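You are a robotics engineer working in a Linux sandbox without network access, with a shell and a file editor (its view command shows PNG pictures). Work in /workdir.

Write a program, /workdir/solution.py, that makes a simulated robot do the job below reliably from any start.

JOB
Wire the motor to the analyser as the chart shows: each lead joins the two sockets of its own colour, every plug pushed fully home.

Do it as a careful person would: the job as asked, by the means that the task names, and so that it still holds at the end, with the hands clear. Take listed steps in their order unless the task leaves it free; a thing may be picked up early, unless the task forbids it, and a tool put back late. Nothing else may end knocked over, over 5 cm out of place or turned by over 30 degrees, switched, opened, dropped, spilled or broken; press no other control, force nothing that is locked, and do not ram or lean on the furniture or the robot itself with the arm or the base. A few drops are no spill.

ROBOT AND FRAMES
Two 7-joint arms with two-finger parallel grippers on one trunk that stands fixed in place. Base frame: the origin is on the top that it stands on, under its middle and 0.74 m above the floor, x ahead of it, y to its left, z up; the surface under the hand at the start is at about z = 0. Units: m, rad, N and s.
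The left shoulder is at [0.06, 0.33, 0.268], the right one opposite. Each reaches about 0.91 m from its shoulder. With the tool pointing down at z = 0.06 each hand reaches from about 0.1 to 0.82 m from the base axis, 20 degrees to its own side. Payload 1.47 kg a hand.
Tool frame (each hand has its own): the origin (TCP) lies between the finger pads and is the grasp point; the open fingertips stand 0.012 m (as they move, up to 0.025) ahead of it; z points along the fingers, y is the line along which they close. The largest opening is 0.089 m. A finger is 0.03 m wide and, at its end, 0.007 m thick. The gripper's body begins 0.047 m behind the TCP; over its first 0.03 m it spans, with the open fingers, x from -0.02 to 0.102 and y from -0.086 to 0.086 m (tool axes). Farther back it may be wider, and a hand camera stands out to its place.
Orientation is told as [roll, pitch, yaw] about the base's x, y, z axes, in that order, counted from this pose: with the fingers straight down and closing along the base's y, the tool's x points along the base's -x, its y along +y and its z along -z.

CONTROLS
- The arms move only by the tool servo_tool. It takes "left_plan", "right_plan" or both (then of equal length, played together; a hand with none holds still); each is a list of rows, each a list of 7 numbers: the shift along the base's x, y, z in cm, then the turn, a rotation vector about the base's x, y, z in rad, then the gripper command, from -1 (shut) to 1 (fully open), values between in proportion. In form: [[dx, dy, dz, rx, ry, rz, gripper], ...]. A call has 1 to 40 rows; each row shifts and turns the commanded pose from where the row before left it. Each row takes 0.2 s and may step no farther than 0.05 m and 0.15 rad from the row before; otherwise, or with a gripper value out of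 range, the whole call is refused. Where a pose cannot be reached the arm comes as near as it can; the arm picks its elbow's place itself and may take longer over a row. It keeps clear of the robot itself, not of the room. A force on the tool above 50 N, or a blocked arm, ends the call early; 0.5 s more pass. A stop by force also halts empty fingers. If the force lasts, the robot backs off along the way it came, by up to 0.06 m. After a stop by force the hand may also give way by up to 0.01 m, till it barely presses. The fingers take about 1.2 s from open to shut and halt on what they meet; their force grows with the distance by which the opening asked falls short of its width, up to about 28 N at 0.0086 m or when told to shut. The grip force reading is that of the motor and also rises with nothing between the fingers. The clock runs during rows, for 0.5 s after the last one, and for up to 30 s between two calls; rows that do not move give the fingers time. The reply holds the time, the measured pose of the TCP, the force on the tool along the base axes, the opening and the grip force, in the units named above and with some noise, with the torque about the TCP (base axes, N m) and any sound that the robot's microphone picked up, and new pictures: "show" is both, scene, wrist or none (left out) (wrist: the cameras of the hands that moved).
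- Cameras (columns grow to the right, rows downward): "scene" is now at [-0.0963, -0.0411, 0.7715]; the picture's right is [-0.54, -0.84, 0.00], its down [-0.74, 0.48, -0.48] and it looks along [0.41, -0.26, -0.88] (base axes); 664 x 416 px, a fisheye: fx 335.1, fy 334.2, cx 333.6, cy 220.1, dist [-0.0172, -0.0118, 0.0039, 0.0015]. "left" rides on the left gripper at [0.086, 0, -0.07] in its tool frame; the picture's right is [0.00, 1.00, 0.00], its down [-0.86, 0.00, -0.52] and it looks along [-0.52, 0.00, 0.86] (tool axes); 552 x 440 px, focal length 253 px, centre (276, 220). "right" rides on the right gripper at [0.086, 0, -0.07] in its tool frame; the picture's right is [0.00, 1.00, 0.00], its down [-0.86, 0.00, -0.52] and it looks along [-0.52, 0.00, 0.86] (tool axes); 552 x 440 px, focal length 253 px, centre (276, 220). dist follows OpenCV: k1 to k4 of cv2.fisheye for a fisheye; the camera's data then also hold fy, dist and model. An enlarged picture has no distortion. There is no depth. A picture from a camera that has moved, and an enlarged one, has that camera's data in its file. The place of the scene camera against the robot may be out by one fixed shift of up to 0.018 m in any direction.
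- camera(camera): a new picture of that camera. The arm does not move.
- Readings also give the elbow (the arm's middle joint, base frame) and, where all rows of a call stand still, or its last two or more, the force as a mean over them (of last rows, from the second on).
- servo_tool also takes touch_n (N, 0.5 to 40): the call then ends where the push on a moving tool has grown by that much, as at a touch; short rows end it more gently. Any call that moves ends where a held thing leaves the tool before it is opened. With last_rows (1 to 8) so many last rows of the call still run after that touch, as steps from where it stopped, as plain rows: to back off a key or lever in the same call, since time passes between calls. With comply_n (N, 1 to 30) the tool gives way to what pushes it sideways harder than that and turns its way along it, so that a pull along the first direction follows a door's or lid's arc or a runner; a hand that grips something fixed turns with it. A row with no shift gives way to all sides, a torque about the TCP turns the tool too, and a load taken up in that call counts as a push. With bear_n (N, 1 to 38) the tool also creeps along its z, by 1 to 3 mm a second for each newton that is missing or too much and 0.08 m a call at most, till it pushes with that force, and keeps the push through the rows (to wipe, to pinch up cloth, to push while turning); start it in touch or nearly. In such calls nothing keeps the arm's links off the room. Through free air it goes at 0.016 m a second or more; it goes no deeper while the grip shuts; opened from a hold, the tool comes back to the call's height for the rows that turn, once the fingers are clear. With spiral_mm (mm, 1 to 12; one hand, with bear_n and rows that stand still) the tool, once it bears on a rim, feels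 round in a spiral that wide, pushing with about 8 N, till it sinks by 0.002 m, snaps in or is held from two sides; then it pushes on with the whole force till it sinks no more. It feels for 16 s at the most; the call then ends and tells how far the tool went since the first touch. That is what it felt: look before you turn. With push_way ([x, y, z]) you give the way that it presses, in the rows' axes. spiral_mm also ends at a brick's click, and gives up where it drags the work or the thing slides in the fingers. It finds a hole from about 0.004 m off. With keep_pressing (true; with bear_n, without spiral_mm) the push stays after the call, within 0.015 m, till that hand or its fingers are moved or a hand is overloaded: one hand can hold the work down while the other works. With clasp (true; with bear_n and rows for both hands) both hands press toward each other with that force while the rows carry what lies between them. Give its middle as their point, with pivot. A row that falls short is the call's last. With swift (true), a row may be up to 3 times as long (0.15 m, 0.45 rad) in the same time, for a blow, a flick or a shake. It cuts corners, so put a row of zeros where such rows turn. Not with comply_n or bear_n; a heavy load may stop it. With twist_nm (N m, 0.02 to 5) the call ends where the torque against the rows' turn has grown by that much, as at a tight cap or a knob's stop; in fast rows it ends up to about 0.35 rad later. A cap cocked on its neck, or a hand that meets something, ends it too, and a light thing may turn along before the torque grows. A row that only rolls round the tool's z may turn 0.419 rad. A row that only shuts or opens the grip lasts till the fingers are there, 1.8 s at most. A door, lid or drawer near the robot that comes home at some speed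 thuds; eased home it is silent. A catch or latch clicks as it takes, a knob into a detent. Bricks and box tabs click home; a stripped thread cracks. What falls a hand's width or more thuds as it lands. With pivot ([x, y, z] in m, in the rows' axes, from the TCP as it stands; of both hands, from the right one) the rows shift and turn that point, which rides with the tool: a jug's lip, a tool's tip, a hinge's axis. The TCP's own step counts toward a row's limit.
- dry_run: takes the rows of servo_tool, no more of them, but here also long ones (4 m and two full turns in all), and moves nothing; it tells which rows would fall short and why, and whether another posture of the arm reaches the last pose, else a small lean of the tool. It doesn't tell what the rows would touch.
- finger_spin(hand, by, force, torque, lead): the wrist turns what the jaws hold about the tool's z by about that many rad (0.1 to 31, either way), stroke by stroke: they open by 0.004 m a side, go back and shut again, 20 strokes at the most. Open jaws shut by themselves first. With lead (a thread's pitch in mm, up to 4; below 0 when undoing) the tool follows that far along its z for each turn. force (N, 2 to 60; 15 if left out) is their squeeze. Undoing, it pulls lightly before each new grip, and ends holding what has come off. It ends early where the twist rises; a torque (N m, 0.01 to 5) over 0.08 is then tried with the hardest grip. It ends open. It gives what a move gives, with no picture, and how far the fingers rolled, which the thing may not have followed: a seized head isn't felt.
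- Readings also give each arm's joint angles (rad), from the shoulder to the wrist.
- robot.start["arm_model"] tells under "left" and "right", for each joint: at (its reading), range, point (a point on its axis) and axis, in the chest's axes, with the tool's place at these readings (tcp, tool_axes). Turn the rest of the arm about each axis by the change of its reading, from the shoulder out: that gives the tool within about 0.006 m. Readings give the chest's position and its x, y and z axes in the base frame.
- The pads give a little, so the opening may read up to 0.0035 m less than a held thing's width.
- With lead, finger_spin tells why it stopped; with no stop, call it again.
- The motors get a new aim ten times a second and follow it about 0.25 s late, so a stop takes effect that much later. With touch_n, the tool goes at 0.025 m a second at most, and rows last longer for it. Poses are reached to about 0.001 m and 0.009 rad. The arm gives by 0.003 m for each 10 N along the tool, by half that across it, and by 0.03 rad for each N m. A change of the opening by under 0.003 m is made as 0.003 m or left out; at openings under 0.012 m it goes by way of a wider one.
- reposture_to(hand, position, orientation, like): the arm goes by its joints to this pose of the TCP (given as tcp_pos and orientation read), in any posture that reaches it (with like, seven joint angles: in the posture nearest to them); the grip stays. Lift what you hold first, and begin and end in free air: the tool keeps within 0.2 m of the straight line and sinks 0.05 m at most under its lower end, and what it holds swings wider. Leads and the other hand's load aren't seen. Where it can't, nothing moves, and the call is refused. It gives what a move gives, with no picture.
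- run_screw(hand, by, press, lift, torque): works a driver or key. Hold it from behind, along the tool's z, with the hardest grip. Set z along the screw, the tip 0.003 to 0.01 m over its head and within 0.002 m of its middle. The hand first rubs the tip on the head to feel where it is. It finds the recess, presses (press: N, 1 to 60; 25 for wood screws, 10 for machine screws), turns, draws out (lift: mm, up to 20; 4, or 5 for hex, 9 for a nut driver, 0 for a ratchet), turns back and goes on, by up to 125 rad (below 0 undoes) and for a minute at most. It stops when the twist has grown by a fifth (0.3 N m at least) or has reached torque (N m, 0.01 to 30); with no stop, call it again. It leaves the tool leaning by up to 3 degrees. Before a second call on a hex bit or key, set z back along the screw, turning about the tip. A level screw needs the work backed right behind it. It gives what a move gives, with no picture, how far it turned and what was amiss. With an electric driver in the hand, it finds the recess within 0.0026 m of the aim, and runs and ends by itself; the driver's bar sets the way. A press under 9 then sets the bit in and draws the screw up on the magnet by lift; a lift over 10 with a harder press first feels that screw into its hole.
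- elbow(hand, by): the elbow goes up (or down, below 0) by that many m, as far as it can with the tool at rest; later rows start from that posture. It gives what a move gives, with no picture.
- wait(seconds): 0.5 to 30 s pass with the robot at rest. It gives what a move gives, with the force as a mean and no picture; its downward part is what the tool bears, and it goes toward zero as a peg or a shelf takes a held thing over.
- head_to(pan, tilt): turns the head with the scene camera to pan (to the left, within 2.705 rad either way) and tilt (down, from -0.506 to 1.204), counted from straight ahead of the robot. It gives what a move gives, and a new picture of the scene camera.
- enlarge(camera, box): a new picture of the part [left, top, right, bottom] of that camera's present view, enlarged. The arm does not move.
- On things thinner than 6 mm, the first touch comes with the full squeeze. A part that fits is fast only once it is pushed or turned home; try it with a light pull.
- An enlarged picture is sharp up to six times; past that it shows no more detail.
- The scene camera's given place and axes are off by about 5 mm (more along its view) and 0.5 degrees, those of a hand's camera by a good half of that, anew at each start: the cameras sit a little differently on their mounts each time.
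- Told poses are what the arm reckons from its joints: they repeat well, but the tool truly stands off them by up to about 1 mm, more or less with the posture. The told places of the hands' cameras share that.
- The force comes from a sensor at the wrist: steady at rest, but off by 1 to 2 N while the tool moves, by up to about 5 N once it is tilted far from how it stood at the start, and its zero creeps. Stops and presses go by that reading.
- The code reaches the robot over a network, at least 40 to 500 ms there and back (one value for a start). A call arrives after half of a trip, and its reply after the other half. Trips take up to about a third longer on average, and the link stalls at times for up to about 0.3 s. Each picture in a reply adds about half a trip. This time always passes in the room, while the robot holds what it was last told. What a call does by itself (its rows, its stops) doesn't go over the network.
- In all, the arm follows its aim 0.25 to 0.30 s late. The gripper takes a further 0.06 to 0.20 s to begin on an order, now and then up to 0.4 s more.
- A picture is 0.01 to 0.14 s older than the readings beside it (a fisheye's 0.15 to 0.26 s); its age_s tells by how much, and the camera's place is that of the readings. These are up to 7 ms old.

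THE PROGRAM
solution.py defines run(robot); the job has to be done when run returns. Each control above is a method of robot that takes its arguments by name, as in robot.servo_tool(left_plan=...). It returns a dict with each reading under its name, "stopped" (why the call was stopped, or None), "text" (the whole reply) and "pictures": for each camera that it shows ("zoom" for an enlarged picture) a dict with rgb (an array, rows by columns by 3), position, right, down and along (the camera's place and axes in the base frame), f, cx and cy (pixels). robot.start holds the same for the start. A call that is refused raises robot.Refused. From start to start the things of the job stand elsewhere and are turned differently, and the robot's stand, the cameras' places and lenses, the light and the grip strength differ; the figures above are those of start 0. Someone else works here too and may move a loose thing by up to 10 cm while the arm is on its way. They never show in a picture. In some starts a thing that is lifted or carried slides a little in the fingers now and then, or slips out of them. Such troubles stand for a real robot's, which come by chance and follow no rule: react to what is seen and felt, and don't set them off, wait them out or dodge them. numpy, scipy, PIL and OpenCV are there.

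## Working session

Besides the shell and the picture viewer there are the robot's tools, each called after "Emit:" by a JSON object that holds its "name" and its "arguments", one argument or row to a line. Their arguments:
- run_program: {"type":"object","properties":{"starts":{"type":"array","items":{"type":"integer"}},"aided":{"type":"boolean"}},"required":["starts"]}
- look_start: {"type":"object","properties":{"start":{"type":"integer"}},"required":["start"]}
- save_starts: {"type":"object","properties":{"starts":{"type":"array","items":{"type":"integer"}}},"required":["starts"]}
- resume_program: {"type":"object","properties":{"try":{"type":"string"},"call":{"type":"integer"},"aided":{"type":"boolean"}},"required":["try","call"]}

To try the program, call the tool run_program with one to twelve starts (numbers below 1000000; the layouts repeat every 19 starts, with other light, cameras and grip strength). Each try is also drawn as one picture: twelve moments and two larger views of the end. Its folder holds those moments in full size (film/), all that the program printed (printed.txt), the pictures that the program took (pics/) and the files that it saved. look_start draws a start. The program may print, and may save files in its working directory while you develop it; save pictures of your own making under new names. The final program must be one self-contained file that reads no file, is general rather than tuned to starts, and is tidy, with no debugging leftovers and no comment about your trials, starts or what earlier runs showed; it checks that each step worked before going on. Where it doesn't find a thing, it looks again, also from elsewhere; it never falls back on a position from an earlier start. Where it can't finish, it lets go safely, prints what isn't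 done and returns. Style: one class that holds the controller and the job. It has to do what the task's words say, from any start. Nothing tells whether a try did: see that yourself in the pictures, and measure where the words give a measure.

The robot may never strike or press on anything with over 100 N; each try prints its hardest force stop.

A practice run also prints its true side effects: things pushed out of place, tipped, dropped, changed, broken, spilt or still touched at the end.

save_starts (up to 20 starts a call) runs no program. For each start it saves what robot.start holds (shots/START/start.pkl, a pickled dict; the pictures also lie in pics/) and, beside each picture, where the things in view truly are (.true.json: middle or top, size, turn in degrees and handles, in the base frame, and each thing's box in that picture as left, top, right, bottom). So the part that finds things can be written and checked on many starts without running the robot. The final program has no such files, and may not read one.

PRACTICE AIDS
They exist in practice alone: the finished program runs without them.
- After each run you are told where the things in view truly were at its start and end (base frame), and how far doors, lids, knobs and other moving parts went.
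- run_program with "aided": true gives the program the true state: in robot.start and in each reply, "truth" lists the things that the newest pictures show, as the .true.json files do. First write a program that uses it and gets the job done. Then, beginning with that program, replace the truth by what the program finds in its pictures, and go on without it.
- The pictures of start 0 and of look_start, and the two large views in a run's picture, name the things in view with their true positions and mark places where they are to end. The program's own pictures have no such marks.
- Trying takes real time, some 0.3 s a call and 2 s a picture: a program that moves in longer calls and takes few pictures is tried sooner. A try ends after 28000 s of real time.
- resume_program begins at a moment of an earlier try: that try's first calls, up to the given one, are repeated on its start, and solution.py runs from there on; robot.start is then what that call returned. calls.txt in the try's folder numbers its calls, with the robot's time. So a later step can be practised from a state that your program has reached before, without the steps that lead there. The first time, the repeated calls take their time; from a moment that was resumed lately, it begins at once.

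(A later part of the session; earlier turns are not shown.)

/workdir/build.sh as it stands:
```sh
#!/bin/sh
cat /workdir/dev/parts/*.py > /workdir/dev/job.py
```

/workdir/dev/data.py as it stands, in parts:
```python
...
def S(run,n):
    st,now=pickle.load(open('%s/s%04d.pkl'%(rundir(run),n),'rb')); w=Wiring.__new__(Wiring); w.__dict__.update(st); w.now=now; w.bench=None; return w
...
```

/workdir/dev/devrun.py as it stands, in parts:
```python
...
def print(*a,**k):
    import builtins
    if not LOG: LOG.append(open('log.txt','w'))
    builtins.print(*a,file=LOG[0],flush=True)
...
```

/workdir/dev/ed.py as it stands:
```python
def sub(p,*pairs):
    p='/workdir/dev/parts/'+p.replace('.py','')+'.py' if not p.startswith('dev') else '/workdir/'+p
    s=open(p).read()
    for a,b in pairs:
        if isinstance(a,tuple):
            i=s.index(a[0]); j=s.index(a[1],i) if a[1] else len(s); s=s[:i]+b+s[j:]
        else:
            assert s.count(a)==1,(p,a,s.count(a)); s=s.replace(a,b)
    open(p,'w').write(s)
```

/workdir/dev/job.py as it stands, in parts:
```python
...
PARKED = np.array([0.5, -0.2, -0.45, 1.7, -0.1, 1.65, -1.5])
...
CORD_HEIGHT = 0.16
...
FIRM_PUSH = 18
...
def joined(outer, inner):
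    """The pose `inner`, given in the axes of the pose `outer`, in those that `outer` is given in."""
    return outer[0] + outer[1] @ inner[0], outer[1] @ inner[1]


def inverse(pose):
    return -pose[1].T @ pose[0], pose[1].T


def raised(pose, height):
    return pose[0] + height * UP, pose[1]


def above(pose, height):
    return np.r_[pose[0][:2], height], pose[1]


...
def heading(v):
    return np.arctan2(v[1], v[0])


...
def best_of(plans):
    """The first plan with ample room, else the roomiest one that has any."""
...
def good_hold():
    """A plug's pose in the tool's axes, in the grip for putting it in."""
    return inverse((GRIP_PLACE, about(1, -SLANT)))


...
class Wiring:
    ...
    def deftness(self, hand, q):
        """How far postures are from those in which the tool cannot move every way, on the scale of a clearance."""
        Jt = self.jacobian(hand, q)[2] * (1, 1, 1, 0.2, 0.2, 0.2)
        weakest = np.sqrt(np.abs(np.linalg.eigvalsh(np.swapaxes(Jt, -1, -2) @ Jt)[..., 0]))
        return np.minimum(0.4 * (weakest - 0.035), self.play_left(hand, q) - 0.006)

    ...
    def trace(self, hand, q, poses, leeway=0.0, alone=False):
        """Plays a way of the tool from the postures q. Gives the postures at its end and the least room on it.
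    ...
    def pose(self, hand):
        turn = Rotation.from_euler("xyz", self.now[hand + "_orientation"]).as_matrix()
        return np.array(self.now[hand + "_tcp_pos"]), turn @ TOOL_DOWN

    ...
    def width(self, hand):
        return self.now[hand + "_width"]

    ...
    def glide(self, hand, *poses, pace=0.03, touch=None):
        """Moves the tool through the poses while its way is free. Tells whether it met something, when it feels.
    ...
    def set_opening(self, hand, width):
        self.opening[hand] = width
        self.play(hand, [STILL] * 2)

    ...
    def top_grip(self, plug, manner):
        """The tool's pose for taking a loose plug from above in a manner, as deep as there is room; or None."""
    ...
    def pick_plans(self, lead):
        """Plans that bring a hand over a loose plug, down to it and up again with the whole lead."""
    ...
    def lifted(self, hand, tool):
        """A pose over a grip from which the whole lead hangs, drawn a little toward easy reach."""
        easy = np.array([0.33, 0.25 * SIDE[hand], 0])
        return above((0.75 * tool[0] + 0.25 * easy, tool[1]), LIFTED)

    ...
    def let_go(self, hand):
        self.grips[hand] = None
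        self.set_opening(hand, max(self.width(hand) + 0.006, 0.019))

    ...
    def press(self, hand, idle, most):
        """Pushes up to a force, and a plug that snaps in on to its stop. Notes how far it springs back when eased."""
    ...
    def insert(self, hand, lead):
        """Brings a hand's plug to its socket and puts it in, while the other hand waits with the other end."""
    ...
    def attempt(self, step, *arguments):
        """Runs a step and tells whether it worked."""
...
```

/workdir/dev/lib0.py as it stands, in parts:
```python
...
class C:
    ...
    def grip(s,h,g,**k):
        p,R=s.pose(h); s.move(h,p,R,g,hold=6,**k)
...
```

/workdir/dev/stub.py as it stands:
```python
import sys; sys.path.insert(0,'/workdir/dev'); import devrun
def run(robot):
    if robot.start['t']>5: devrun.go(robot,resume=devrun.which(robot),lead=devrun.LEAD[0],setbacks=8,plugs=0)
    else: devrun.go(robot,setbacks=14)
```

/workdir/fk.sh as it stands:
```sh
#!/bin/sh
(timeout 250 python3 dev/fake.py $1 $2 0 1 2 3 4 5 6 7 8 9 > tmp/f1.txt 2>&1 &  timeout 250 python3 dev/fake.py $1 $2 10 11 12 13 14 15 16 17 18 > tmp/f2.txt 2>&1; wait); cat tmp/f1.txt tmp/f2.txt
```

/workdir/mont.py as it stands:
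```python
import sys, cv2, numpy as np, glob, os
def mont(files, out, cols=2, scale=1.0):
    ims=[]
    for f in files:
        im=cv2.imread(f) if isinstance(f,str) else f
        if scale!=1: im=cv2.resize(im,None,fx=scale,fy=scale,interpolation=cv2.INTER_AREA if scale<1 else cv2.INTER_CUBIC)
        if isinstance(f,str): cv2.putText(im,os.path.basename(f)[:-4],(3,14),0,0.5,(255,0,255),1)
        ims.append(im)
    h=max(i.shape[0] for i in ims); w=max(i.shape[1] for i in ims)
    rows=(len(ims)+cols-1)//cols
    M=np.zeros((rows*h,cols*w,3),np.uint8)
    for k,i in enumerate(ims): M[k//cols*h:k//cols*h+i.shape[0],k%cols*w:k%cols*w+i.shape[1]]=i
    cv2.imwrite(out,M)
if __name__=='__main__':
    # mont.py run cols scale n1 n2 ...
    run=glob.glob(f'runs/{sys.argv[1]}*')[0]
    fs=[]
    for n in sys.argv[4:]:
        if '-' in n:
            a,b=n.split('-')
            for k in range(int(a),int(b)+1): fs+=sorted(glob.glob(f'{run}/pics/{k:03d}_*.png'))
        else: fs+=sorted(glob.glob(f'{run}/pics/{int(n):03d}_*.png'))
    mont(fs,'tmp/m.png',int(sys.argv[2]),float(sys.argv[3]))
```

```bash
cd /workdir; cat > tmp/a.py <<'E'
import sys; sys.path.insert(0,'/workdir/dev')
from data import *
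w=S('069_start1023',235); w.troubles=(RuntimeError,)
print([ (p[0].round(3),np.degrees(heading(p[1][:,2])).round()) for p,v in w.loose['yellow']])
for p in islice(w.pick_plans('yellow'),30):
    tool=w.top_grip(p.plug,p.manner)
    q,up=w.trace(p.hand,p.start,[above(tool,CORD_HEIGHT+0.04),w.lifted(p.hand,tool)])
    print(p.hand,np.round(p.manner,2),round(p.room,4),p.plug[0].round(3),p.start.round(2),q.round(2),w.deftness(p.hand,q),w.deftness(p.hand,p.start))
E
python3 tmp/a.py; sed -n 235,252p runs/069_start1023/joints.txt; grep -n "" runs/069_start1023/calls.txt | sed -n 236,250p | cut -c1-200
```

```text
[(array([0.187, 0.326, 0.007]), np.float64(147.0)), (array([0.2  , 0.365, 0.006]), np.float64(157.0))]
left [3.14 0.35 0.03] 0.0016 [0.187 0.326 0.007] [ 2.4   1.3  -2.38  2.76  0.42  1.75  2.06] [[ 2.2   0.96 -2.56  2.01  0.17  2.14  2.03]] [0.0375] 0.030691769115663015
left [ 0.   -0.35  0.03] 0.0018 [0.187 0.326 0.007] [ 2.43  1.28 -2.39  2.76  0.41  1.74 -1.06] [[ 2.22  0.95 -2.57  2.01  0.16  2.13 -1.09]] [0.0373] 0.03051074133536641
right [3.14 0.35 0.03] 0.0041 [0.2   0.365 0.006] [ 1.28  0.97 -0.13  0.7   0.46  1.47 -1.59] [[ 1.19  0.44 -0.19  0.94  0.44  1.8  -1.64]] [0.0029] -0.00428060052156209
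right [ 0.   -0.35  0.03] 0.0041 [0.2   0.365 0.006] [ 1.3   0.98 -0.2   0.7   0.51  1.48  1.54] [[ 1.24  0.44 -0.27  0.94  0.47  1.81  1.49]] [0.0027] -0.004318449575353762
left [3.14 0.35 0.02] 0.0016 [0.187 0.326 0.007] [ 2.4   1.3  -2.38  2.76  0.42  1.75  2.06] [[ 2.2   0.96 -2.56  2.01  0.17  2.14  2.03]] [0.0375] 0.030691769115663015
left [ 0.   -0.35  0.02] 0.0018 [0.187 0.326 0.007] [ 2.43  1.28 -2.39  2.76  0.41  1.74 -1.06] [[ 2.22  0.95 -2.57  2.01  0.16  2.13 -1.09]] [0.0373] 0.03051074133536641
right [3.14 0.35 0.02] 0.0041 [0.2   0.365 0.006] [ 1.28  0.97 -0.13  0.7   0.46  1.47 -1.59] [[ 1.19  0.44 -0.19  0.94  0.44  1.8  -1.64]] [0.0029] -0.00428060052156209
right [ 0.   -0.35  0.02] 0.0041 [0.2   0.365 0.006] [ 1.3   0.98 -0.2   0.7   0.51  1.48  1.54] [[ 1.24  0.44 -0.27  0.94  0.47  1.81  1.49]] [0.0027] -0.004318449575353762
left [3.14 0.7  0.03] 0.0021 [0.187 0.326 0.007] [ 2.42  0.87 -2.19  2.6   0.22  1.73  2.35] [[ 2.28  0.71 -2.34  1.92 -0.05  2.25  2.24]] [0.0312] 0.026687791689483643
left [ 0.   -0.7   0.03] 0.001 [0.187 0.326 0.007] [ 2.36  0.94 -2.14  2.6   0.25  1.75 -0.86] [[ 2.21  0.76 -2.32  1.92 -0.03  2.24 -0.98]] [0.0319] 0.02783688853770565
left [3.14 0.7  0.02] 0.0021 [0.187 0.326 0.007] [ 2.42  0.87 -2.19  2.6   0.22  1.73  2.35] [[ 2.28  0.71 -2.34  1.92 -0.05  2.25  2.24]] [0.0312] 0.026687791689483643
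left [ 0.   -0.7   0.02] 0.001 [0.187 0.326 0.007] [ 2.36  0.94 -2.14  2.6   0.25  1.75 -0.86] [[ 2.21  0.76 -2.32  1.92 -0.03  2.24 -0.98]] [0.0319] 0.02783688853770565
right [ 0.   -0.35  0.03] 0.0143 [0.187 0.326 0.007] [ 1.3   0.62 -0.07  1.3   0.42  1.17  1.65] [[ 1.19  0.2  -0.14  1.29  0.38  1.63  1.65]] [0.0116] 0.011069736507448864
left [3.14 0.35 0.03] 0.0021 [0.2   0.365 0.006] [ 2.28  1.13 -2.43  2.75  0.34  1.63  2.15] [[ 2.13  0.88 -2.57  2.    0.14  2.11  2.15]] [0.0359] 0.02982420370187553
left [ 0.   -0.35  0.03] 0.0069 [0.2   0.365 0.006] [ 0.44 -0.89 -0.34  2.75 -0.31  1.61 -0.09] [[ 0.51 -0.64 -0.22  2.   -0.17  2.12 -0.1 ]] [0.0392] 0.03145826817635028
right [ 0.   -0.35  0.02] 0.0143 [0.187 0.326 0.007] [ 1.3   0.62 -0.07  1.3   0.42  1.17  1.65] [[ 1.19  0.2  -0.14  1.29  0.38  1.63  1.65]] [0.0116] 0.011069736507448864
left [3.14 0.35 0.02] 0.0021 [0.2   0.365 0.006] [ 2.28  1.13 -2.43  2.75  0.34  1.63  2.15] [[ 2.13  0.88 -2.57  2.    0.14  2.11  2.15]] [0.0359] 0.02982420370187553
left [ 0.   -0.35  0.02] 0.0069 [0.2   0.365 0.006] [ 0.44 -0.89 -0.34  2.75 -0.31  1.61 -0.09] [[ 0.51 -0.64 -0.22  2.   -0.17  2.12 -0.1 ]] [0.0392] 0.03145826817635028
right [3.14 0.7  0.03] 0.0151 [0.187 0.326 0.007] [ 1.04  0.61  0.13  1.43  0.7   1.11 -1.75] [[ 0.87  0.16  0.06  1.45  0.69  1.59 -1.65]] [0.0163] 0.01445280121746938
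right [ 0.   -0.7   0.03] 0.0049 [0.187 0.326 0.007] [1.09 0.6  0.06 1.42 0.74 1.13 1.38] [[ 0.94  0.16 -0.02  1.45  0.7   1.59  1.48]] [0.0162] 0.014590302178812832
left [3.14 0.7  0.03] 0.0028 [0.2   0.365 0.006] [ 2.09  0.9  -2.12  2.57  0.23  1.7   2.25] [[ 1.98  0.76 -2.28  1.9  -0.02  2.24  2.15]] [0.0308] 0.026700184443358355
left [ 0.   -0.7   0.03] 0.0049 [0.2   0.365 0.006] [-0.96 -0.8   0.96  2.58  0.17  1.68 -0.79] [[-1.06 -0.69  0.83  1.9  -0.04  2.24 -0.9 ]] [0.0296] 0.025028710516138183
right [3.14 0.7  0.02] 0.0151 [0.187 0.326 0.007] [ 1.04  0.61  0.13  1.43  0.7   1.11 -1.75] [[ 0.87  0.16  0.06  1.45  0.69  1.59 -1.65]] [0.0163] 0.01445280121746938
right [ 0.   -0.7   0.02] 0.0049 [0.187 0.326 0.007] [1.09 0.6  0.06 1.42 0.74 1.13 1.38] [[ 0.94  0.16 -0.02  1.45  0.7   1.59  1.48]] [0.0162] 0.014590302178812832
left [3.14 0.7  0.02] 0.0028 [0.2   0.365 0.006] [ 2.09  0.9  -2.12  2.57  0.23  1.7   2.25] [[ 1.98  0.76 -2.28  1.9  -0.02  2.24  2.15]] [0.0308] 0.026700184443358355
left [ 0.   -0.7   0.02] 0.0049 [0.2   0.365 0.006] [-0.96 -0.8   0.96  2.58  0.17  1.68 -0.79] [[-1.06 -0.69  0.83  1.9  -0.04  2.24 -0.9 ]] [0.0296] 0.025028710516138183
289 wait [[0.482, -0.201, -0.431, 1.703, -0.098, 1.648, 0.438], [0.4677, 0.3429, 0.4104], [0.3, 0.1, -0.2], 0.0887, [0.443, -0.195, -0.401, 1.7, -0.089, 1.651, 0.934], [0.4673, -0.3436, 0.4106], [0.0, 0.0, -0.3], 0.0887]
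294 wait [[0.482, -0.201, -0.431, 1.703, -0.098, 1.648, 0.438], [0.4677, 0.3429, 0.4105], [0.3, 0.1, -0.1], 0.0887, [0.443, -0.195, -0.401, 1.7, -0.089, 1.651, 0.934], [0.4673, -0.3436, 0.4106], [-0.1, -0.1, -0.4], 0.0887]
296 servo_tool [[0.482, -0.201, -0.431, 1.703, -0.098, 1.648, 0.438], [0.4677, 0.3428, 0.4104], [0.5, 0.1, -0.1], 0.0887, [0.443, -0.195, -0.401, 1.7, -0.089, 1.649, 0.934], [0.4673, -0.3436, 0.4106], [-0.1, -0.1, -0.4], 0.0323]
297 reposture_to [[0.482, -0.201, -0.431, 1.703, -0.098, 1.648, 0.438], [0.4677, 0.3428, 0.4104], [0.4, 0.1, -0.1], 0.0887, [1.367, -0.85, -0.822, 2.594, -0.616, 1.271, -2.337], [0.3379, -0.212, 0.2], [0.3, 0.4, -0.2], 0.0323]
299 servo_tool [[0.482, -0.201, -0.431, 1.703, -0.098, 1.648, 0.438], [0.4677, 0.3428, 0.4105], [0.4, 0.2, -0.1], 0.0887, [1.37, -0.796, -0.899, 2.67, -0.665, 1.138, -2.316], [0.3358, -0.2092, 0.1601], [-0.3, -0.1, -0.7], 0.0323]
300 servo_tool [[0.482, -0.201, -0.431, 1.703, -0.098, 1.648, 0.438], [0.4677, 0.3428, 0.4105], [0.3, 0.1, -0.2], 0.0887, [1.592, -0.442, -1.332, 2.794, -0.801, 0.618, -2.3], [0.3361, -0.2097, 0.0432], [-0.2, 0.0, -0.1], 0.0323]
301 servo_tool [[0.482, -0.201, -0.431, 1.703, -0.098, 1.646, 0.438], [0.4677, 0.3428, 0.4105], [0.3, 0.1, -0.1], 0.0887, [1.696, -0.368, -1.449, 2.798, -0.789, 0.529, -2.311], [0.3363, -0.2094, 0.0283], [0.1, -0.1, -0.1], 0.0323]
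302 servo_tool [[0.482, -0.201, -0.431, 1.703, -0.098, 1.648, 0.438], [0.4677, 0.3428, 0.4104], [0.4, 0.3, -0.1], 0.0887, [1.696, -0.368, -1.449, 2.8, -0.789, 0.529, -2.311], [0.3362, -0.2095, 0.0283], [0.1, 0.2, -0.4], 0.0129]
303 servo_tool [[0.48, -0.201, -0.431, 1.703, -0.098, 1.648, 0.438], [0.4677, 0.3428, 0.4104], [0.4, 0.1, -0.1], 0.0887, [1.36, -0.759, -0.929, 2.704, -0.681, 1.068, -2.321], [0.3357, -0.2097, 0.1428], [0.2, -0.4, -0.7], 0.0129]
304 servo_tool [[0.48, -0.201, -0.431, 1.703, -0.098, 1.648, 0.438], [0.4677, 0.3428, 0.4104], [0.4, 0.4, -0.1], 0.0887, [1.356, -0.84, -0.808, 2.599, -0.6, 1.262, -2.33], [0.3355, -0.2096, 0.2], [0.3, 0.2, -0.3], 0.0129]
305 wait [[0.48, -0.201, -0.431, 1.703, -0.098, 1.648, 0.438], [0.4677, 0.3428, 0.4104], [0.3, 0.2, 0.0], 0.0887, [1.356, -0.84, -0.808, 2.599, -0.6, 1.26, -2.33], [0.3355, -0.2095, 0.2], [-0.3, 0.2, -0.5], 0.0129]
307 servo_tool [[0.48, -0.201, -0.431, 1.703, -0.098, 1.648, 0.436], [0.4676, 0.3443, 0.4102], [0.4, 0.2, -0.2], 0.0887, [1.356, -0.84, -0.808, 2.599, -0.6, 1.26, -2.33], [0.3355, -0.2095, 0.2], [-0.3, 0.0, -0.4], 0.0129]
308 servo_tool [[0.48, -0.201, -0.431, 1.703, -0.098, 1.648, 0.436], [0.4676, 0.3442, 0.4102], [0.5, 0.2, -0.2], 0.0887, [1.374, -0.853, -0.646, 2.327, -0.473, 1.56, -2.363], [0.3353, -0.2139, 0.3103], [-0.4, -0.2, -0.7], 0.0129]
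309 servo_tool [[0.48, -0.201, -0.431, 1.703, -0.098, 1.648, 0.436], [0.4676, 0.3442, 0.4102], [0.5, 0.2, -0.2], 0.0887, [1.415, -0.749, -0.569, 1.967, -0.389, 1.82, -2.407], [0.3345, -0.2185, 0.4194], [0.0, -0.1, -0.6], 0.0129]
310 reposture_to [[0.48, -0.201, -0.431, 1.703, -0.098, 1.648, 0.436], [0.4676, 0.3442, 0.4102], [0.5, 0.3, -0.2], 0.0887, [1.316, -0.375, -0.312, 1.349, 0.072, 1.859, 2.608], [0.25, -0.0544, 0.5993], [0.0, -0.1, -0.6], 0.0129]
311 reposture_to [[0.374, -0.6, -0.033, 2.115, 0.576, 1.517, 1.745], [0.3132, 0.1017, 0.4405], [0.4, -1.9, -0.1], 0.0887, [1.316, -0.375, -0.312, 1.349, 0.072, 1.859, 2.608], [0.2499, -0.0544, 0.5992], [-0.1, -0.1, -0.1], 0.0129]
312 wait [[0.375, -0.6, -0.035, 2.114, 0.576, 1.518, 1.742], [0.3134, 0.1018, 0.4407], [0.4, -1.5, 0.0], 0.0887, [1.316, -0.375, -0.312, 1.349, 0.072, 1.859, 2.608], [0.2499, -0.0544, 0.5992], [0.1, -0.3, -0.3], 0.0129]
313 servo_tool [[0.375, -0.597, -0.04, 2.114, 0.585, 1.522, 1.742], [0.3133, 0.1017, 0.4412], [0.4, -1.6, 0.1], 0.0887, [1.316, -0.375, -0.312, 1.349, 0.072, 1.859, 2.608], [0.2499, -0.0544, 0.5992], [-0.2, -0.2, -0.3], 0.0129]
236:236 399.9 s camera
237:237 405.3 s servo_tool
238:238 408.2 s reposture_to
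239:239 411.0 s reposture_to
240:240 411.1 s enlarge
241:241 413.2 s servo_tool
242:242 418.6 s servo_tool
243:243 419.8 s servo_tool
244:244 421.4 s servo_tool
245:245 426.6 s servo_tool
246:246 427.8 s reposture_to
247:247 428.9 s reposture_to
248:248 429.0 s camera
249:249 432.1 s servo_tool
250:250 433.2 s wait
```

```bash
cd /workdir/dev; python3 - <<'E'
from ed import sub
sub('55_plan',("""                homely = np.abs(starts[best] - PARKED)[:4].max() < 1.6
""","""                homely = np.abs(starts[best] - PARKED)[:4].max() < 1.6 and self.deftness(hand, starts[best]) > 0
"""))
sub('58_lead',("islice(self.pick_plans(lead), 10)","islice(self.pick_plans(lead), 20)"))
sub('60_handle',(("    def push_home(","        if not self.snapped:\n            grip.chances = 0"),'''    def regrip(self, hand, grip, seat, height):
        """Grips an entered plug anew, as if it stood so high over its seat. Tells whether the grip is square."""
        p, R = raised(joined(seat, inverse(good_hold())), height)
        self.set_opening(hand, grip.width + 0.005)
        self.glide(hand, (p + R[:, 1] * (R[:, 1] @ (self.pose(hand)[0] - p)), R), pace=0.004, touch=8)
        self.set_opening(hand, 0.0)
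        return abs(self.width(hand) - grip.width) < 0.002

    def push_again(self, hand, grip, seat, idle):
        """Gives a plug that has snapped in a last push, gripped higher up, so that the fingers clear the rig's face."""
        if self.regrip(hand, grip, seat, 0.005):
            self.press(hand, idle, FIRM_PUSH)

    def push_home(self, hand, grip, socket, seat, idle):
        """Pushes the entered plug till it snaps in. If it sticks, it is left to right itself and gripped again."""
        if not self.snapped:
            self.press(hand, idle, 18)
        for height in (0.009, 0.007):
            if not self.snapped:
                if not self.regrip(hand, grip, seat, height):
                    self.let_go(hand)
                    break
                grip.held = good_hold()
                self.press(hand, idle, 30)
'''),
("""            raise RuntimeError("the %s plug springs back from its socket" % socket[0])
""","""            raise RuntimeError("the %s plug springs back from its socket" % socket[0])
        self.attempt(self.push_again, hand, grip, seat, idle)
"""),
("self.glide(hand, *ways[0], pace=0.02, touch=8)","self.glide(hand, *ways[0], pace=0.02, touch=6)"))
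sub('05_things',('''HOME = {"black": 0.002, "blue": 0.0015, "yellow": 0.0015, "orange": 0.0015}''','''HOME = {"black": 0.002, "blue": 0.0012, "yellow": 0.0012, "orange": 0.0012}'''))
E
cd ..; ./build.sh; awk 'length>120' dev/job.py; diff dev/job.py dev/final_a.py; cat > tmp/b.py <<'E'
import sys; sys.path.insert(0,'/workdir/dev')
from data import *
for run,n in (('069_start1023',235),):
    w=S(run,n); w.troubles=(RuntimeError,)
    t=time.time(); p=best_of(islice(w.pick_plans('yellow'),20)); print(p.hand,p.manner,p.room,p.plug[0],p.start,time.time()-t)
E
python3 tmp/b.py; grep -h GAPS runs/06[3-9]*/log.txt | grep -o "\(blu\|yel\|ora\) [0-9.]*" | awk '{print $2}' | sort -n | uniq -c | tail -12;  grep -h GAPS runs/06[3-9]*/log.txt | grep -o "bla [0-9.]*" | awk '{print $2}' | sort -n | uniq -c | tail -22
```

```text
146c146
< HOME = {"black": 0.002, "blue": 0.0012, "yellow": 0.0012, "orange": 0.0012}
---
> HOME = {"black": 0.002, "blue": 0.0015, "yellow": 0.0015, "orange": 0.0015}
1151c1151
<         """Rough poses of plugs round a point, best first. Spots on the rig, whose foot is dark, are tried last."""
---
>         """Rough poses of plugs round a point, best first."""
1157,1158c1157
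<         spots = grid[tuple(cells.T)]
<         rank = thick[tuple(cells.T)] + (box_gap(spots, self.obstacles()) > 0.004)
---
>         spots, rank = grid[tuple(cells.T)], thick[tuple(cells.T)]
1328c1327
<                 homely = np.abs(starts[best] - PARKED)[:4].max() < 1.6 and self.deftness(hand, starts[best]) > 0
---
>                 homely = np.abs(starts[best] - PARKED)[:4].max() < 1.6
1453c1452
<             plan = best_of(islice(self.pick_plans(lead), 20))
---
>             plan = best_of(islice(self.pick_plans(lead), 10))
1724,1736d1722
<     def regrip(self, hand, grip, seat, height):
<         """Grips an entered plug anew, as if it stood so high over its seat. Tells whether the grip is square."""
<         p, R = raised(joined(seat, inverse(good_hold())), height)
<         self.set_opening(hand, grip.width + 0.005)
<         self.glide(hand, (p + R[:, 1] * (R[:, 1] @ (self.pose(hand)[0] - p)), R), pace=0.004, touch=8)
<         self.set_opening(hand, 0.0)
<         return abs(self.width(hand) - grip.width) < 0.002
< 
<     def push_again(self, hand, grip, seat, idle):
<         """Gives a plug that has snapped in a last push, gripped higher up, so that the fingers clear the rig's face."""
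<         if self.regrip(hand, grip, seat, 0.005):
<             self.press(hand, idle, FIRM_PUSH)
< 
1741c1727
<         for height in (0.009, 0.007):
---
>         for gap in (0.009, 0.007):
1743c1729,1733
<                 if not self.regrip(hand, grip, seat, height):
---
>                 p, R = raised(joined(seat, inverse(good_hold())), gap)
>                 self.set_opening(hand, grip.width + 0.005)
>                 self.glide(hand, (p + R[:, 1] * (R[:, 1] @ (self.pose(hand)[0] - p)), R), pace=0.004, touch=8)
>                 self.set_opening(hand, 0.0)
>                 if abs(self.width(hand) - grip.width) > 0.002:
1755d1744
<         self.attempt(self.push_again, hand, grip, seat, idle)
1864c1853
<             if self.glide(hand, *ways[0], pace=0.02, touch=6):
---
>             if self.glide(hand, *ways[0], pace=0.02, touch=8):
right (0, -0.35, 0.032) 0.014282889626960595 [0.1871 0.3255 0.0067] [ 1.2957  0.6244 -0.0745  1.2998  0.4191  1.1668  1.6493] 3.4281909465789795
     11 0.3
      5 0.4
     10 0.5
      7 0.6
      5 0.7
      2 0.8
      3 0.9
      1 1.0
      2 1.1
      2 1.3
      1 1.5
      1 1.7
    149 0.0
     20 0.1
      8 0.2
     15 0.3
      3 0.4
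     10 0.5
     14 0.6
      8 0.7
      7 0.8
      3 0.9
      9 1.0
      5 1.1
      4 1.2
      5 1.3
      3 1.4
      2 1.6
```

```bash
cd /workdir; ./fk.sh 3 0 2>&1 | tail -5; cp dev/stub.py solution.py
```

```text
14 in 8 calls 366 far 0.294 big 1.3 11s [10, 10, 10, 10]
15 in 8 calls 350 far 0.301 big 1.3 10s [10, 10, 10, 10]
16 in 8 calls 355 far 0.294 big 1.6 12s [10, 10, 10, 10]
17 in 8 calls 403 far 0.315 big 1.3 11s [10, 10, 10, 10]
18 in 8 calls 355 far 0.296 big 1.9 12s [10, 10, 10, 10]
```

Emit:
{"name": "run_program", "arguments": {
  "starts": [210,211,212,213,215,216,217,221,223,224,225,228],
  "aided": true
}}

```text
start 210: the program ran to its end; ended at 1624 s after 927 calls; force stops 0; side effects: none; picture: runs/072_start210/film.png
truly, at the start (base frame, m): blue phase lead middle [0.3, -0.241, 0.003]; blue phase plug middle [0.193, -0.224, 0.006], turned 92.0 degrees; blue phase plug middle [0.195, -0.266, 0.006], turned 92.0 degrees; yellow phase lead middle [0.217, 0.189, 0.008]; yellow phase plug middle [0.109, 0.165, 0.006], turned 123.0 degrees; yellow phase plug middle [0.132, 0.13, 0.006], turned 123.0 degrees; orange phase lead middle [0.308, 0.182, 0.003]; orange phase plug middle [0.206, 0.218, 0.006], turned 82.0 degrees; orange phase plug middle [0.2, 0.177, 0.006], turned 82.0 degrees; sensor lead middle [0.301, -0.387, 0.003]; sensor plug middle [0.204, -0.344, 0.006], turned 77.0 degrees; sensor plug middle [0.195, -0.385, 0.006], turned 77.0 degrees; wiring chart middle [0.56, -0.043, 0.133], turned -92.0 degrees; motor test rig middle [0.341, -0.043, 0.027], turned -89.0 degrees
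truly, at the end (base frame, m): blue phase lead middle [0.252, -0.018, 0.094]; blue phase plug middle [0.305, -0.107, 0.054], turned -91.0 degrees; yellow phase lead middle [0.251, -0.034, 0.096]; yellow phase plug middle [0.306, -0.137, 0.054], turned -93.0 degrees; orange phase lead middle [0.251, -0.073, 0.1]; orange phase plug middle [0.306, -0.167, 0.054], turned -115.0 degrees; sensor lead middle [0.245, -0.048, 0.07]; sensor plug middle [0.305, -0.075, 0.057], turned -91.0 degrees; sensor plug middle [0.304, -0.011, 0.057], turned -91.0 degrees

start 211: the program ran to its end; ended at 1769 s after 1006 calls; force stops 0; side effects: none; picture: runs/072_start211/film.png
truly, at the start (base frame, m): blue phase lead middle [0.403, -0.207, 0.003]; blue phase plug middle [0.295, -0.226, 0.006], turned 115.0 degrees; blue phase plug middle [0.312, -0.264, 0.006], turned 115.0 degrees; yellow phase lead middle [0.296, 0.229, 0.003]; yellow phase plug middle [0.191, 0.257, 0.006], turned 86.0 degrees; yellow phase plug middle [0.188, 0.215, 0.006], turned 86.0 degrees; orange phase lead middle [0.28, 0.147, 0.003]; orange phase plug middle [0.175, 0.139, 0.006], turned 99.0 degrees; orange phase plug middle [0.182, 0.098, 0.006], turned 99.0 degrees; sensor lead middle [0.45, -0.344, 0.003]; sensor plug middle [0.357, -0.356, 0.006], turned 125.0 degrees; sensor plug middle [0.381, -0.39, 0.006], turned 125.0 degrees; wiring chart middle [0.595, -0.127, 0.133], turned -90.0 degrees; motor test rig middle [0.346, -0.025, 0.027], turned -81.0 degrees
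truly, at the end (base frame, m): blue phase lead middle [0.254, -0.011, 0.102]; blue phase plug middle [0.321, -0.094, 0.054], turned -85.0 degrees; blue phase plug middle [0.292, 0.091, 0.054], turned -39.0 degrees; yellow phase lead middle [0.258, -0.037, 0.09]; yellow phase plug middle [0.325, -0.124, 0.054], turned -119.0 degrees; yellow phase plug middle [0.296, 0.062, 0.054], turned -77.0 degrees; orange phase lead middle [0.265, -0.072, 0.093]; orange phase plug middle [0.33, -0.154, 0.054], turned -80.0 degrees; orange phase plug middle [0.301, 0.032, 0.054], turned -37.0 degrees; sensor lead middle [0.266, -0.048, 0.09]; sensor plug middle [0.316, -0.063, 0.057], turned -79.0 degrees; sensor plug middle [0.306, 0.001, 0.057], turned -83.0 degrees; wiring chart middle [0.595, -0.127, 0.133], turned -90.0 degrees

start 212: the program ran to its end; ended at 2244 s after 1272 calls; force stops 0; side effects: none; picture: runs/072_start212/film.png
truly, at the start (base frame, m): blue phase lead middle [0.409, -0.269, 0.003]; blue phase plug middle [0.317, -0.213, 0.006], turned 69.0 degrees; blue phase plug middle [0.302, -0.252, 0.006], turned 69.0 degrees; yellow phase lead middle [0.446, 0.405, 0.003]; yellow phase plug middle [0.338, 0.412, 0.006], turned 98.0 degrees; yellow phase plug middle [0.343, 0.37, 0.006], turned 98.0 degrees; orange phase lead middle [0.383, 0.21, 0.02]; orange phase plug middle [0.346, 0.253, 0.006], turned 56.0 degrees; orange phase plug middle [0.323, 0.218, 0.006], turned 56.0 degrees; sensor lead middle [0.36, -0.365, 0.003]; sensor plug middle [0.275, -0.301, 0.006], turned 64.0 degrees; sensor plug middle [0.257, -0.339, 0.006], turned 64.0 degrees; wiring chart middle [0.531, 0.077, 0.133], turned -88.0 degrees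; motor test rig middle [0.25, 0.013, 0.027], turned -91.0 degrees
truly, at the end (base frame, m): blue phase lead middle [0.162, 0.048, 0.083]; blue phase plug middle [0.214, -0.05, 0.054], turned -135.0 degrees; blue phase plug middle [0.216, 0.138, 0.054], turned -87.0 degrees; yellow phase lead middle [0.164, 0.011, 0.082]; yellow phase plug middle [0.213, -0.08, 0.054], turned -95.0 degrees; yellow phase plug middle [0.215, 0.108, 0.054], turned -41.0 degrees; orange phase lead middle [0.18, -0.032, 0.105]; orange phase plug middle [0.213, -0.11, 0.054], turned 132.0 degrees; orange phase plug middle [0.215, 0.078, 0.054], turned 44.0 degrees; sensor lead middle [0.157, 0.009, 0.068]; sensor plug middle [0.214, -0.018, 0.057], turned -92.0 degrees; sensor plug middle [0.215, 0.046, 0.057], turned -92.0 degrees; wiring chart middle [0.531, 0.077, 0.133], turned -88.0 degrees

start 213: the program ran to its end; ended at 1683 s after 1005 calls; force stops 0; side effects: none; picture: runs/072_start213/film.png
truly, at the start (base frame, m): blue phase lead middle [0.281, -0.201, 0.003]; blue phase plug middle [0.182, -0.167, 0.006], turned 118.0 degrees; blue phase plug middle [0.202, -0.204, 0.006], turned 118.0 degrees; yellow phase lead middle [0.276, 0.276, 0.003]; yellow phase plug middle [0.169, 0.26, 0.006], turned 109.0 degrees; yellow phase plug middle [0.183, 0.221, 0.006], turned 109.0 degrees; orange phase lead middle [0.375, 0.182, 0.003]; orange phase plug middle [0.268, 0.198, 0.006], turned 93.0 degrees; orange phase plug middle [0.27, 0.156, 0.006], turned 93.0 degrees; sensor lead middle [0.367, -0.327, 0.003]; sensor plug middle [0.268, -0.288, 0.006], turned 80.0 degrees; sensor plug middle [0.261, -0.33, 0.006], turned 80.0 degrees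; wiring chart middle [0.63, -0.022, 0.133], turned -102.0 degrees; motor test rig middle [0.359, -0.044, 0.027], turned -73.0 degrees
truly, at the end (base frame, m): blue phase lead middle [0.262, -0.032, 0.099]; blue phase plug middle [0.343, -0.116, 0.054], turned -84.0 degrees; blue phase plug middle [0.288, 0.064, 0.054], turned -84.0 degrees; yellow phase lead middle [0.272, -0.069, 0.089]; yellow phase plug middle [0.352, -0.145, 0.054], turned -100.0 degrees; yellow phase plug middle [0.297, 0.035, 0.054], turned -70.0 degrees; orange phase lead middle [0.284, -0.102, 0.092]; orange phase plug middle [0.361, -0.173, 0.054], turned -75.0 degrees; orange phase plug middle [0.305, 0.006, 0.054], turned -29.0 degrees; sensor lead middle [0.267, -0.077, 0.072]; sensor plug middle [0.333, -0.086, 0.057], turned -73.0 degrees; sensor plug middle [0.315, -0.024, 0.057], turned -75.0 degrees

start 215: the program ran to its end; ended at 1657 s after 950 calls; force stops 0; side effects: none; picture: runs/072_start215/film.png
truly, at the start (base frame, m): blue phase lead middle [0.42, -0.341, 0.003]; blue phase plug middle [0.318, -0.306, 0.006], turned 82.0 degrees; blue phase plug middle [0.312, -0.347, 0.006], turned 82.0 degrees; yellow phase lead middle [0.223, 0.254, 0.003]; yellow phase plug middle [0.115, 0.243, 0.006], turned 107.0 degrees; yellow phase plug middle [0.127, 0.203, 0.006], turned 107.0 degrees; orange phase lead middle [0.306, 0.197, 0.003]; orange phase plug middle [0.205, 0.158, 0.006], turned 122.0 degrees; orange phase plug middle [0.228, 0.122, 0.006], turned 122.0 degrees; sensor lead middle [0.306, -0.408, 0.003]; sensor plug middle [0.203, -0.383, 0.006], turned 88.0 degrees; sensor plug middle [0.201, -0.425, 0.006], turned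 87.0 degrees; wiring chart middle [0.552, -0.034, 0.133], turned -91.0 degrees; motor test rig middle [0.254, -0.077, 0.027], turned -91.0 degrees
truly, at the end (base frame, m): blue phase lead middle [0.168, -0.042, 0.081]; blue phase plug middle [0.217, -0.141, 0.054], turned -135.0 degrees; blue phase plug middle [0.22, 0.047, 0.054], turned -87.0 degrees; yellow phase lead middle [0.181, -0.08, 0.073]; yellow phase plug middle [0.219, 0.017, 0.054], turned -33.0 degrees; yellow phase plug middle [0.217, -0.171, 0.054], turned -58.0 degrees; orange phase lead middle [0.165, -0.102, 0.09]; orange phase plug middle [0.217, -0.201, 0.054], turned -134.0 degrees; orange phase plug middle [0.219, -0.013, 0.054], turned -88.0 degrees; sensor lead middle [0.17, -0.088, 0.056]; sensor plug middle [0.218, -0.109, 0.057], turned -91.0 degrees; sensor plug middle [0.218, -0.045, 0.057], turned -90.0 degrees

start 216: the program ran to its end; ended at 1922 s after 1047 calls; force stops 0; side effects: none; picture: runs/072_start216/film.png
truly, at the start (base frame, m): blue phase lead middle [0.141, -0.133, 0.025]; blue phase plug middle [0.041, -0.123, 0.006], turned 97.0 degrees; blue phase plug middle [0.045, -0.165, 0.006], turned 97.0 degrees; yellow phase lead middle [0.327, 0.391, 0.003]; yellow phase plug middle [0.22, 0.377, 0.006], turned 109.0 degrees; yellow phase plug middle [0.233, 0.337, 0.006], turned 109.0 degrees; orange phase lead middle [0.242, 0.222, 0.003]; orange phase plug middle [0.138, 0.253, 0.006], turned 84.0 degrees; orange phase plug middle [0.134, 0.211, 0.006], turned 84.0 degrees; sensor lead middle [0.317, -0.231, 0.003]; sensor plug middle [0.218, -0.268, 0.006], turned 122.0 degrees; sensor plug middle [0.24, -0.304, 0.006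], turned 122.0 degrees; wiring chart middle [0.519, -0.085, 0.133], turned -79.0 degrees; motor test rig middle [0.214, 0.002, 0.027], turned -78.0 degrees
truly, at the end (base frame, m): blue phase lead middle [0.125, 0.023, 0.076]; blue phase plug middle [0.192, -0.068, 0.054], turned -168.0 degrees; yellow phase lead middle [0.13, -0.019, 0.079]; yellow phase plug middle [0.199, -0.098, 0.054], turned -82.0 degrees; yellow phase plug middle [0.159, 0.086, 0.054], turned -28.0 degrees; orange phase lead middle [0.132, -0.044, 0.092]; orange phase plug middle [0.205, -0.127, 0.054], turned -102.0 degrees; orange phase plug middle [0.165, 0.057, 0.054], turned -76.0 degrees; sensor lead middle [0.131, -0.012, 0.072]; sensor plug middle [0.186, -0.037, 0.057], turned -80.0 degrees; sensor plug middle [0.172, 0.025, 0.057], turned -77.0 degrees; wiring chart middle [0.519, -0.085, 0.133], turned -79.0 degrees

start 217: the program ran to its end; ended at 1990 s after 1040 calls; force stops 0; side effects: none; picture: runs/072_start217/film.png
truly, at the start (base frame, m): blue phase lead middle [0.286, -0.238, 0.003]; blue phase plug middle [0.178, -0.24, 0.006], turned 102.0 degrees; blue phase plug middle [0.187, -0.281, 0.006], turned 102.0 degrees; yellow phase lead middle [0.405, 0.237, 0.003]; yellow phase plug middle [0.31, 0.288, 0.006], turned 72.0 degrees; yellow phase plug middle [0.297, 0.248, 0.006], turned 72.0 degrees; orange phase lead middle [0.273, 0.161, 0.003]; orange phase plug middle [0.171, 0.198, 0.006], turned 81.0 degrees; orange phase plug middle [0.165, 0.156, 0.006], turned 81.0 degrees; sensor lead middle [0.328, -0.337, 0.003]; sensor plug middle [0.219, -0.331, 0.006], turned 110.0 degrees; sensor plug middle [0.233, -0.37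, 0.006], turned 110.0 degrees; wiring chart middle [0.479, -0.104, 0.133], turned -89.0 degrees; motor test rig middle [0.201, -0.036, 0.027], turned -86.0 degrees
truly, at the end (base frame, m): blue phase lead middle [0.109, -0.015, 0.095]; blue phase plug middle [0.17, -0.103, 0.054], turned -89.0 degrees; blue phase plug middle [0.157, 0.085, 0.054], turned -52.0 degrees; yellow phase lead middle [0.115, -0.045, 0.085]; yellow phase plug middle [0.172, -0.133, 0.054], turned -92.0 degrees; yellow phase plug middle [0.159, 0.055, 0.054], turned -37.0 degrees; orange phase lead middle [0.113, -0.071, 0.099]; orange phase plug middle [0.174, -0.162, 0.054], turned -105.0 degrees; orange phase plug middle [0.161, 0.025, 0.054], turned -85.0 degrees; sensor lead middle [0.112, -0.038, 0.072]; sensor plug middle [0.167, -0.071, 0.057], turned -87.0 degrees; sensor plug middle [0.163, -0.007, 0.057], turned -84.0 degrees; wiring chart middle [0.479, -0.104, 0.133], turned -89.0 degrees

start 221: the program ran to its end; ended at 2128 s after 992 calls; force stops 0; side effects: none; picture: runs/072_start221/film.png
truly, at the start (base frame, m): blue phase lead middle [0.32, -0.234, 0.003]; blue phase plug middle [0.232, -0.171, 0.006], turned 82.0 degrees; blue phase plug middle [0.226, -0.213, 0.006], turned 82.0 degrees; yellow phase lead middle [0.267, 0.295, 0.003]; yellow phase plug middle [0.159, 0.298, 0.006], turned 100.0 degrees; yellow phase plug middle [0.166, 0.256, 0.006], turned 100.0 degrees; orange phase lead middle [0.324, 0.234, 0.003]; orange phase plug middle [0.22, 0.204, 0.006], turned 117.0 degrees; orange phase plug middle [0.239, 0.166, 0.006], turned 117.0 degrees; sensor lead middle [0.406, -0.324, 0.003]; sensor plug middle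 [0.303, -0.347, 0.006], turned 114.0 degrees; sensor plug middle [0.32, -0.386, 0.006], turned 114.0 degrees; motor test rig middle [0.363, -0.051, 0.027], turned -95.0 degrees; wiring chart middle [0.644, -0.029, 0.133], turned -91.0 degrees
truly, at the end (base frame, m): blue phase lead middle [0.368, -0.002, 0.123]; blue phase plug middle [0.322, -0.111, 0.054], turned -106.0 degrees; blue phase plug middle [0.339, 0.076, 0.054], turned -139.0 degrees; yellow phase lead middle [0.286, -0.048, 0.075]; yellow phase plug middle [0.336, 0.046, 0.054], turned -51.0 degrees; yellow phase plug middle [0.319, -0.141, 0.054], turned -61.0 degrees; orange phase lead middle [0.276, -0.07, 0.08]; orange phase plug middle [0.316, -0.171, 0.054], turned -140.0 degrees; orange phase plug middle [0.333, 0.016, 0.054], turned -93.0 degrees; sensor lead middle [0.277, -0.05, 0.058]; sensor plug middle [0.324, -0.08, 0.057], turned -95.0 degrees; sensor plug middle [0.33, -0.016, 0.057], turned -96.0 degrees

start 223: the program ran to its end; ended at 1806 s after 1063 calls; force stops 0; side effects: none; picture: runs/072_start223/film.png
truly, at the start (base frame, m): blue phase lead middle [0.238, -0.223, 0.003]; blue phase plug middle [0.127, -0.214, 0.006], turned 113.0 degrees; blue phase plug middle [0.144, -0.253, 0.006], turned 113.0 degrees; yellow phase lead middle [0.255, 0.274, 0.003]; yellow phase plug middle [0.149, 0.297, 0.006], turned 89.0 degrees; yellow phase plug middle [0.148, 0.256, 0.006], turned 89.0 degrees; orange phase lead middle [0.192, 0.102, 0.003]; orange phase plug middle [0.112, 0.091, 0.006], turned 73.0 degrees; orange phase plug middle [0.1, 0.051, 0.006], turned 73.0 degrees; sensor lead middle [0.447, -0.339, 0.003]; sensor plug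 middle [0.341, -0.341, 0.006], turned 103.0 degrees; sensor plug middle [0.35, -0.382, 0.006], turned 103.0 degrees; wiring chart middle [0.568, 0.014, 0.133], turned -92.0 degrees; motor test rig middle [0.28, -0.044, 0.027], turned -99.0 degrees
truly, at the end (base frame, m): blue phase lead middle [0.21, 0.009, 0.083]; blue phase plug middle [0.235, -0.102, 0.054], turned -170.0 degrees; blue phase plug middle [0.264, 0.084, 0.054], turned -141.0 degrees; yellow phase lead middle [0.253, -0.033, 0.078]; yellow phase plug middle [0.26, 0.055, 0.054], turned -61.0 degrees; yellow phase plug middle [0.23, -0.131, 0.054], turned -98.0 degrees; orange phase lead middle [0.187, -0.067, 0.096]; orange phase plug middle [0.226, -0.161, 0.054], turned -104.0 degrees; orange phase plug middle [0.255, 0.025, 0.054], turned -80.0 degrees; sensor lead middle [0.183, -0.035, 0.076]; sensor plug middle [0.24, -0.07, 0.057], turned -100.0 degrees; sensor plug middle [0.25, -0.007, 0.057], turned -100.0 degrees

start 224: the program ran to its end; ended at 1791 s after 975 calls; force stops 0; side effects: none; picture: runs/072_start224/film.png
truly, at the start (base frame, m): blue phase lead middle [0.152, -0.227, 0.005]; blue phase plug middle [0.052, -0.179, 0.006], turned 89.0 degrees; blue phase plug middle [0.051, -0.221, 0.006], turned 89.0 degrees; yellow phase lead middle [0.348, 0.339, 0.003]; yellow phase plug middle [0.241, 0.355, 0.006], turned 92.0 degrees; yellow phase plug middle [0.243, 0.314, 0.006], turned 92.0 degrees; orange phase lead middle [0.331, 0.197, 0.003]; orange phase plug middle [0.235, 0.225, 0.006], turned 80.0 degrees; orange phase plug middle [0.228, 0.184, 0.006], turned 80.0 degrees; sensor lead middle [0.253, -0.323, 0.003]; sensor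 plug middle [0.175, -0.252, 0.006], turned 59.0 degrees; sensor plug middle [0.153, -0.288, 0.006], turned 59.0 degrees; wiring chart middle [0.51, 0.005, 0.133], turned -84.0 degrees; motor test rig middle [0.279, -0.041, 0.027], turned -100.0 degrees
truly, at the end (base frame, m): blue phase lead middle [0.207, 0.013, 0.069]; blue phase plug middle [0.233, -0.098, 0.054], turned -160.0 degrees; blue phase plug middle [0.265, 0.087, 0.054], turned -100.0 degrees; yellow phase lead middle [0.192, -0.031, 0.082]; yellow phase plug middle [0.228, -0.128, 0.054], turned -104.0 degrees; yellow phase plug middle [0.259, 0.058, 0.054], turned -51.0 degrees; orange phase lead middle [0.19, -0.046, 0.083]; orange phase plug middle [0.222, -0.157, 0.054], turned 170.0 degrees; orange phase plug middle [0.254, 0.028, 0.054], turned -55.0 degrees; sensor lead middle [0.188, -0.032, 0.07]; sensor plug middle [0.238, -0.066, 0.057], turned -101.0 degrees; sensor plug middle [0.249, -0.003, 0.057], turned 79.0 degrees

start 225: the program ran to its end; ended at 1853 s after 1089 calls; force stops 0; side effects: none; picture: runs/072_start225/film.png
truly, at the start (base frame, m): blue phase lead middle [0.441, -0.217, 0.003]; blue phase plug middle [0.333, -0.211, 0.006], turned 98.0 degrees; blue phase plug middle [0.339, -0.253, 0.006], turned 98.0 degrees; yellow phase lead middle [0.305, 0.308, 0.003]; yellow phase plug middle [0.211, 0.36, 0.006], turned 72.0 degrees; yellow phase plug middle [0.198, 0.321, 0.006], turned 72.0 degrees; orange phase lead middle [0.243, 0.228, 0.003]; orange phase plug middle [0.143, 0.269, 0.006], turned 79.0 degrees; orange phase plug middle [0.134, 0.228, 0.006], turned 79.0 degrees; sensor lead middle [0.281, -0.304, 0.003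]; sensor plug middle [0.196, -0.241, 0.006], turned 65.0 degrees; sensor plug middle [0.178, -0.279, 0.006], turned 65.0 degrees; wiring chart middle [0.535, 0.059, 0.133], turned -91.0 degrees; motor test rig middle [0.27, 0.008, 0.027], turned -106.0 degrees
truly, at the end (base frame, m): blue phase lead middle [0.193, 0.059, 0.08]; blue phase plug middle [0.218, -0.044, 0.054], turned -146.0 degrees; blue phase plug middle [0.27, 0.137, 0.054], turned -101.0 degrees; yellow phase lead middle [0.196, 0.038, 0.08]; yellow phase plug middle [0.21, -0.073, 0.054], turned 163.0 degrees; yellow phase plug middle [0.262, 0.108, 0.054], turned -100.0 degrees; orange phase lead middle [0.207, -0.008, 0.089]; orange phase plug middle [0.254, 0.079, 0.054], turned -59.0 degrees; orange phase plug middle [0.202, -0.101, 0.054], turned -76.0 degrees; sensor lead middle [0.177, 0.023, 0.068]; sensor plug middle [0.227, -0.013, 0.057], turned -106.0 degrees; sensor plug middle [0.245, 0.048, 0.057], turned -107.0 degrees; wiring chart middle [0.535, 0.059, 0.133], turned -91.0 degrees

start 228: the program ran to its end; ended at 1795 s after 1050 calls; force stops 0; side effects: none; picture: runs/072_start228/film.png
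truly, at the start (base frame, m): blue phase lead middle [0.315, -0.232, 0.004]; blue phase plug middle [0.255, -0.146, 0.006], turned 81.0 degrees; blue phase plug middle [0.248, -0.187, 0.006], turned 81.0 degrees; yellow phase lead middle [0.308, 0.246, 0.003]; yellow phase plug middle [0.211, 0.294, 0.006], turned 75.0 degrees; yellow phase plug middle [0.2, 0.253, 0.006], turned 75.0 degrees; orange phase lead middle [0.301, 0.138, 0.003]; orange phase plug middle [0.194, 0.155, 0.006], turned 92.0 degrees; orange phase plug middle [0.196, 0.113, 0.006], turned 92.0 degrees; sensor lead middle [0.254, -0.234, 0.003]; sensor plug middle [0.153, -0.196, 0.006], turned 102.0 degrees; sensor plug middle [0.161, -0.237, 0.006], turned 102.0 degrees; wiring chart middle [0.613, -0.073, 0.133], turned -101.0 degrees; motor test rig middle [0.375, -0.053, 0.027], turned -91.0 degrees
truly, at the end (base frame, m): blue phase lead middle [0.297, -0.002, 0.088]; blue phase plug middle [0.338, -0.116, 0.054], turned -93.0 degrees; blue phase plug middle [0.342, 0.072, 0.054], turned -127.0 degrees; yellow phase lead middle [0.285, -0.049, 0.099]; yellow phase plug middle [0.337, -0.146, 0.054], turned -122.0 degrees; yellow phase plug middle [0.341, 0.042, 0.054], turned -88.0 degrees; orange phase lead middle [0.285, -0.083, 0.099]; orange phase plug middle [0.337, -0.176, 0.054], turned -95.0 degrees; orange phase plug middle [0.34, 0.012, 0.054], turned -45.0 degrees; sensor lead middle [0.279, -0.027, 0.09]; sensor plug middle [0.339, -0.084, 0.057], turned -92.0 degrees; sensor plug middle [0.34, -0.02, 0.057], turned -89.0 degrees; wiring chart middle [0.613, -0.073, 0.133], turned -101.0 degrees
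```

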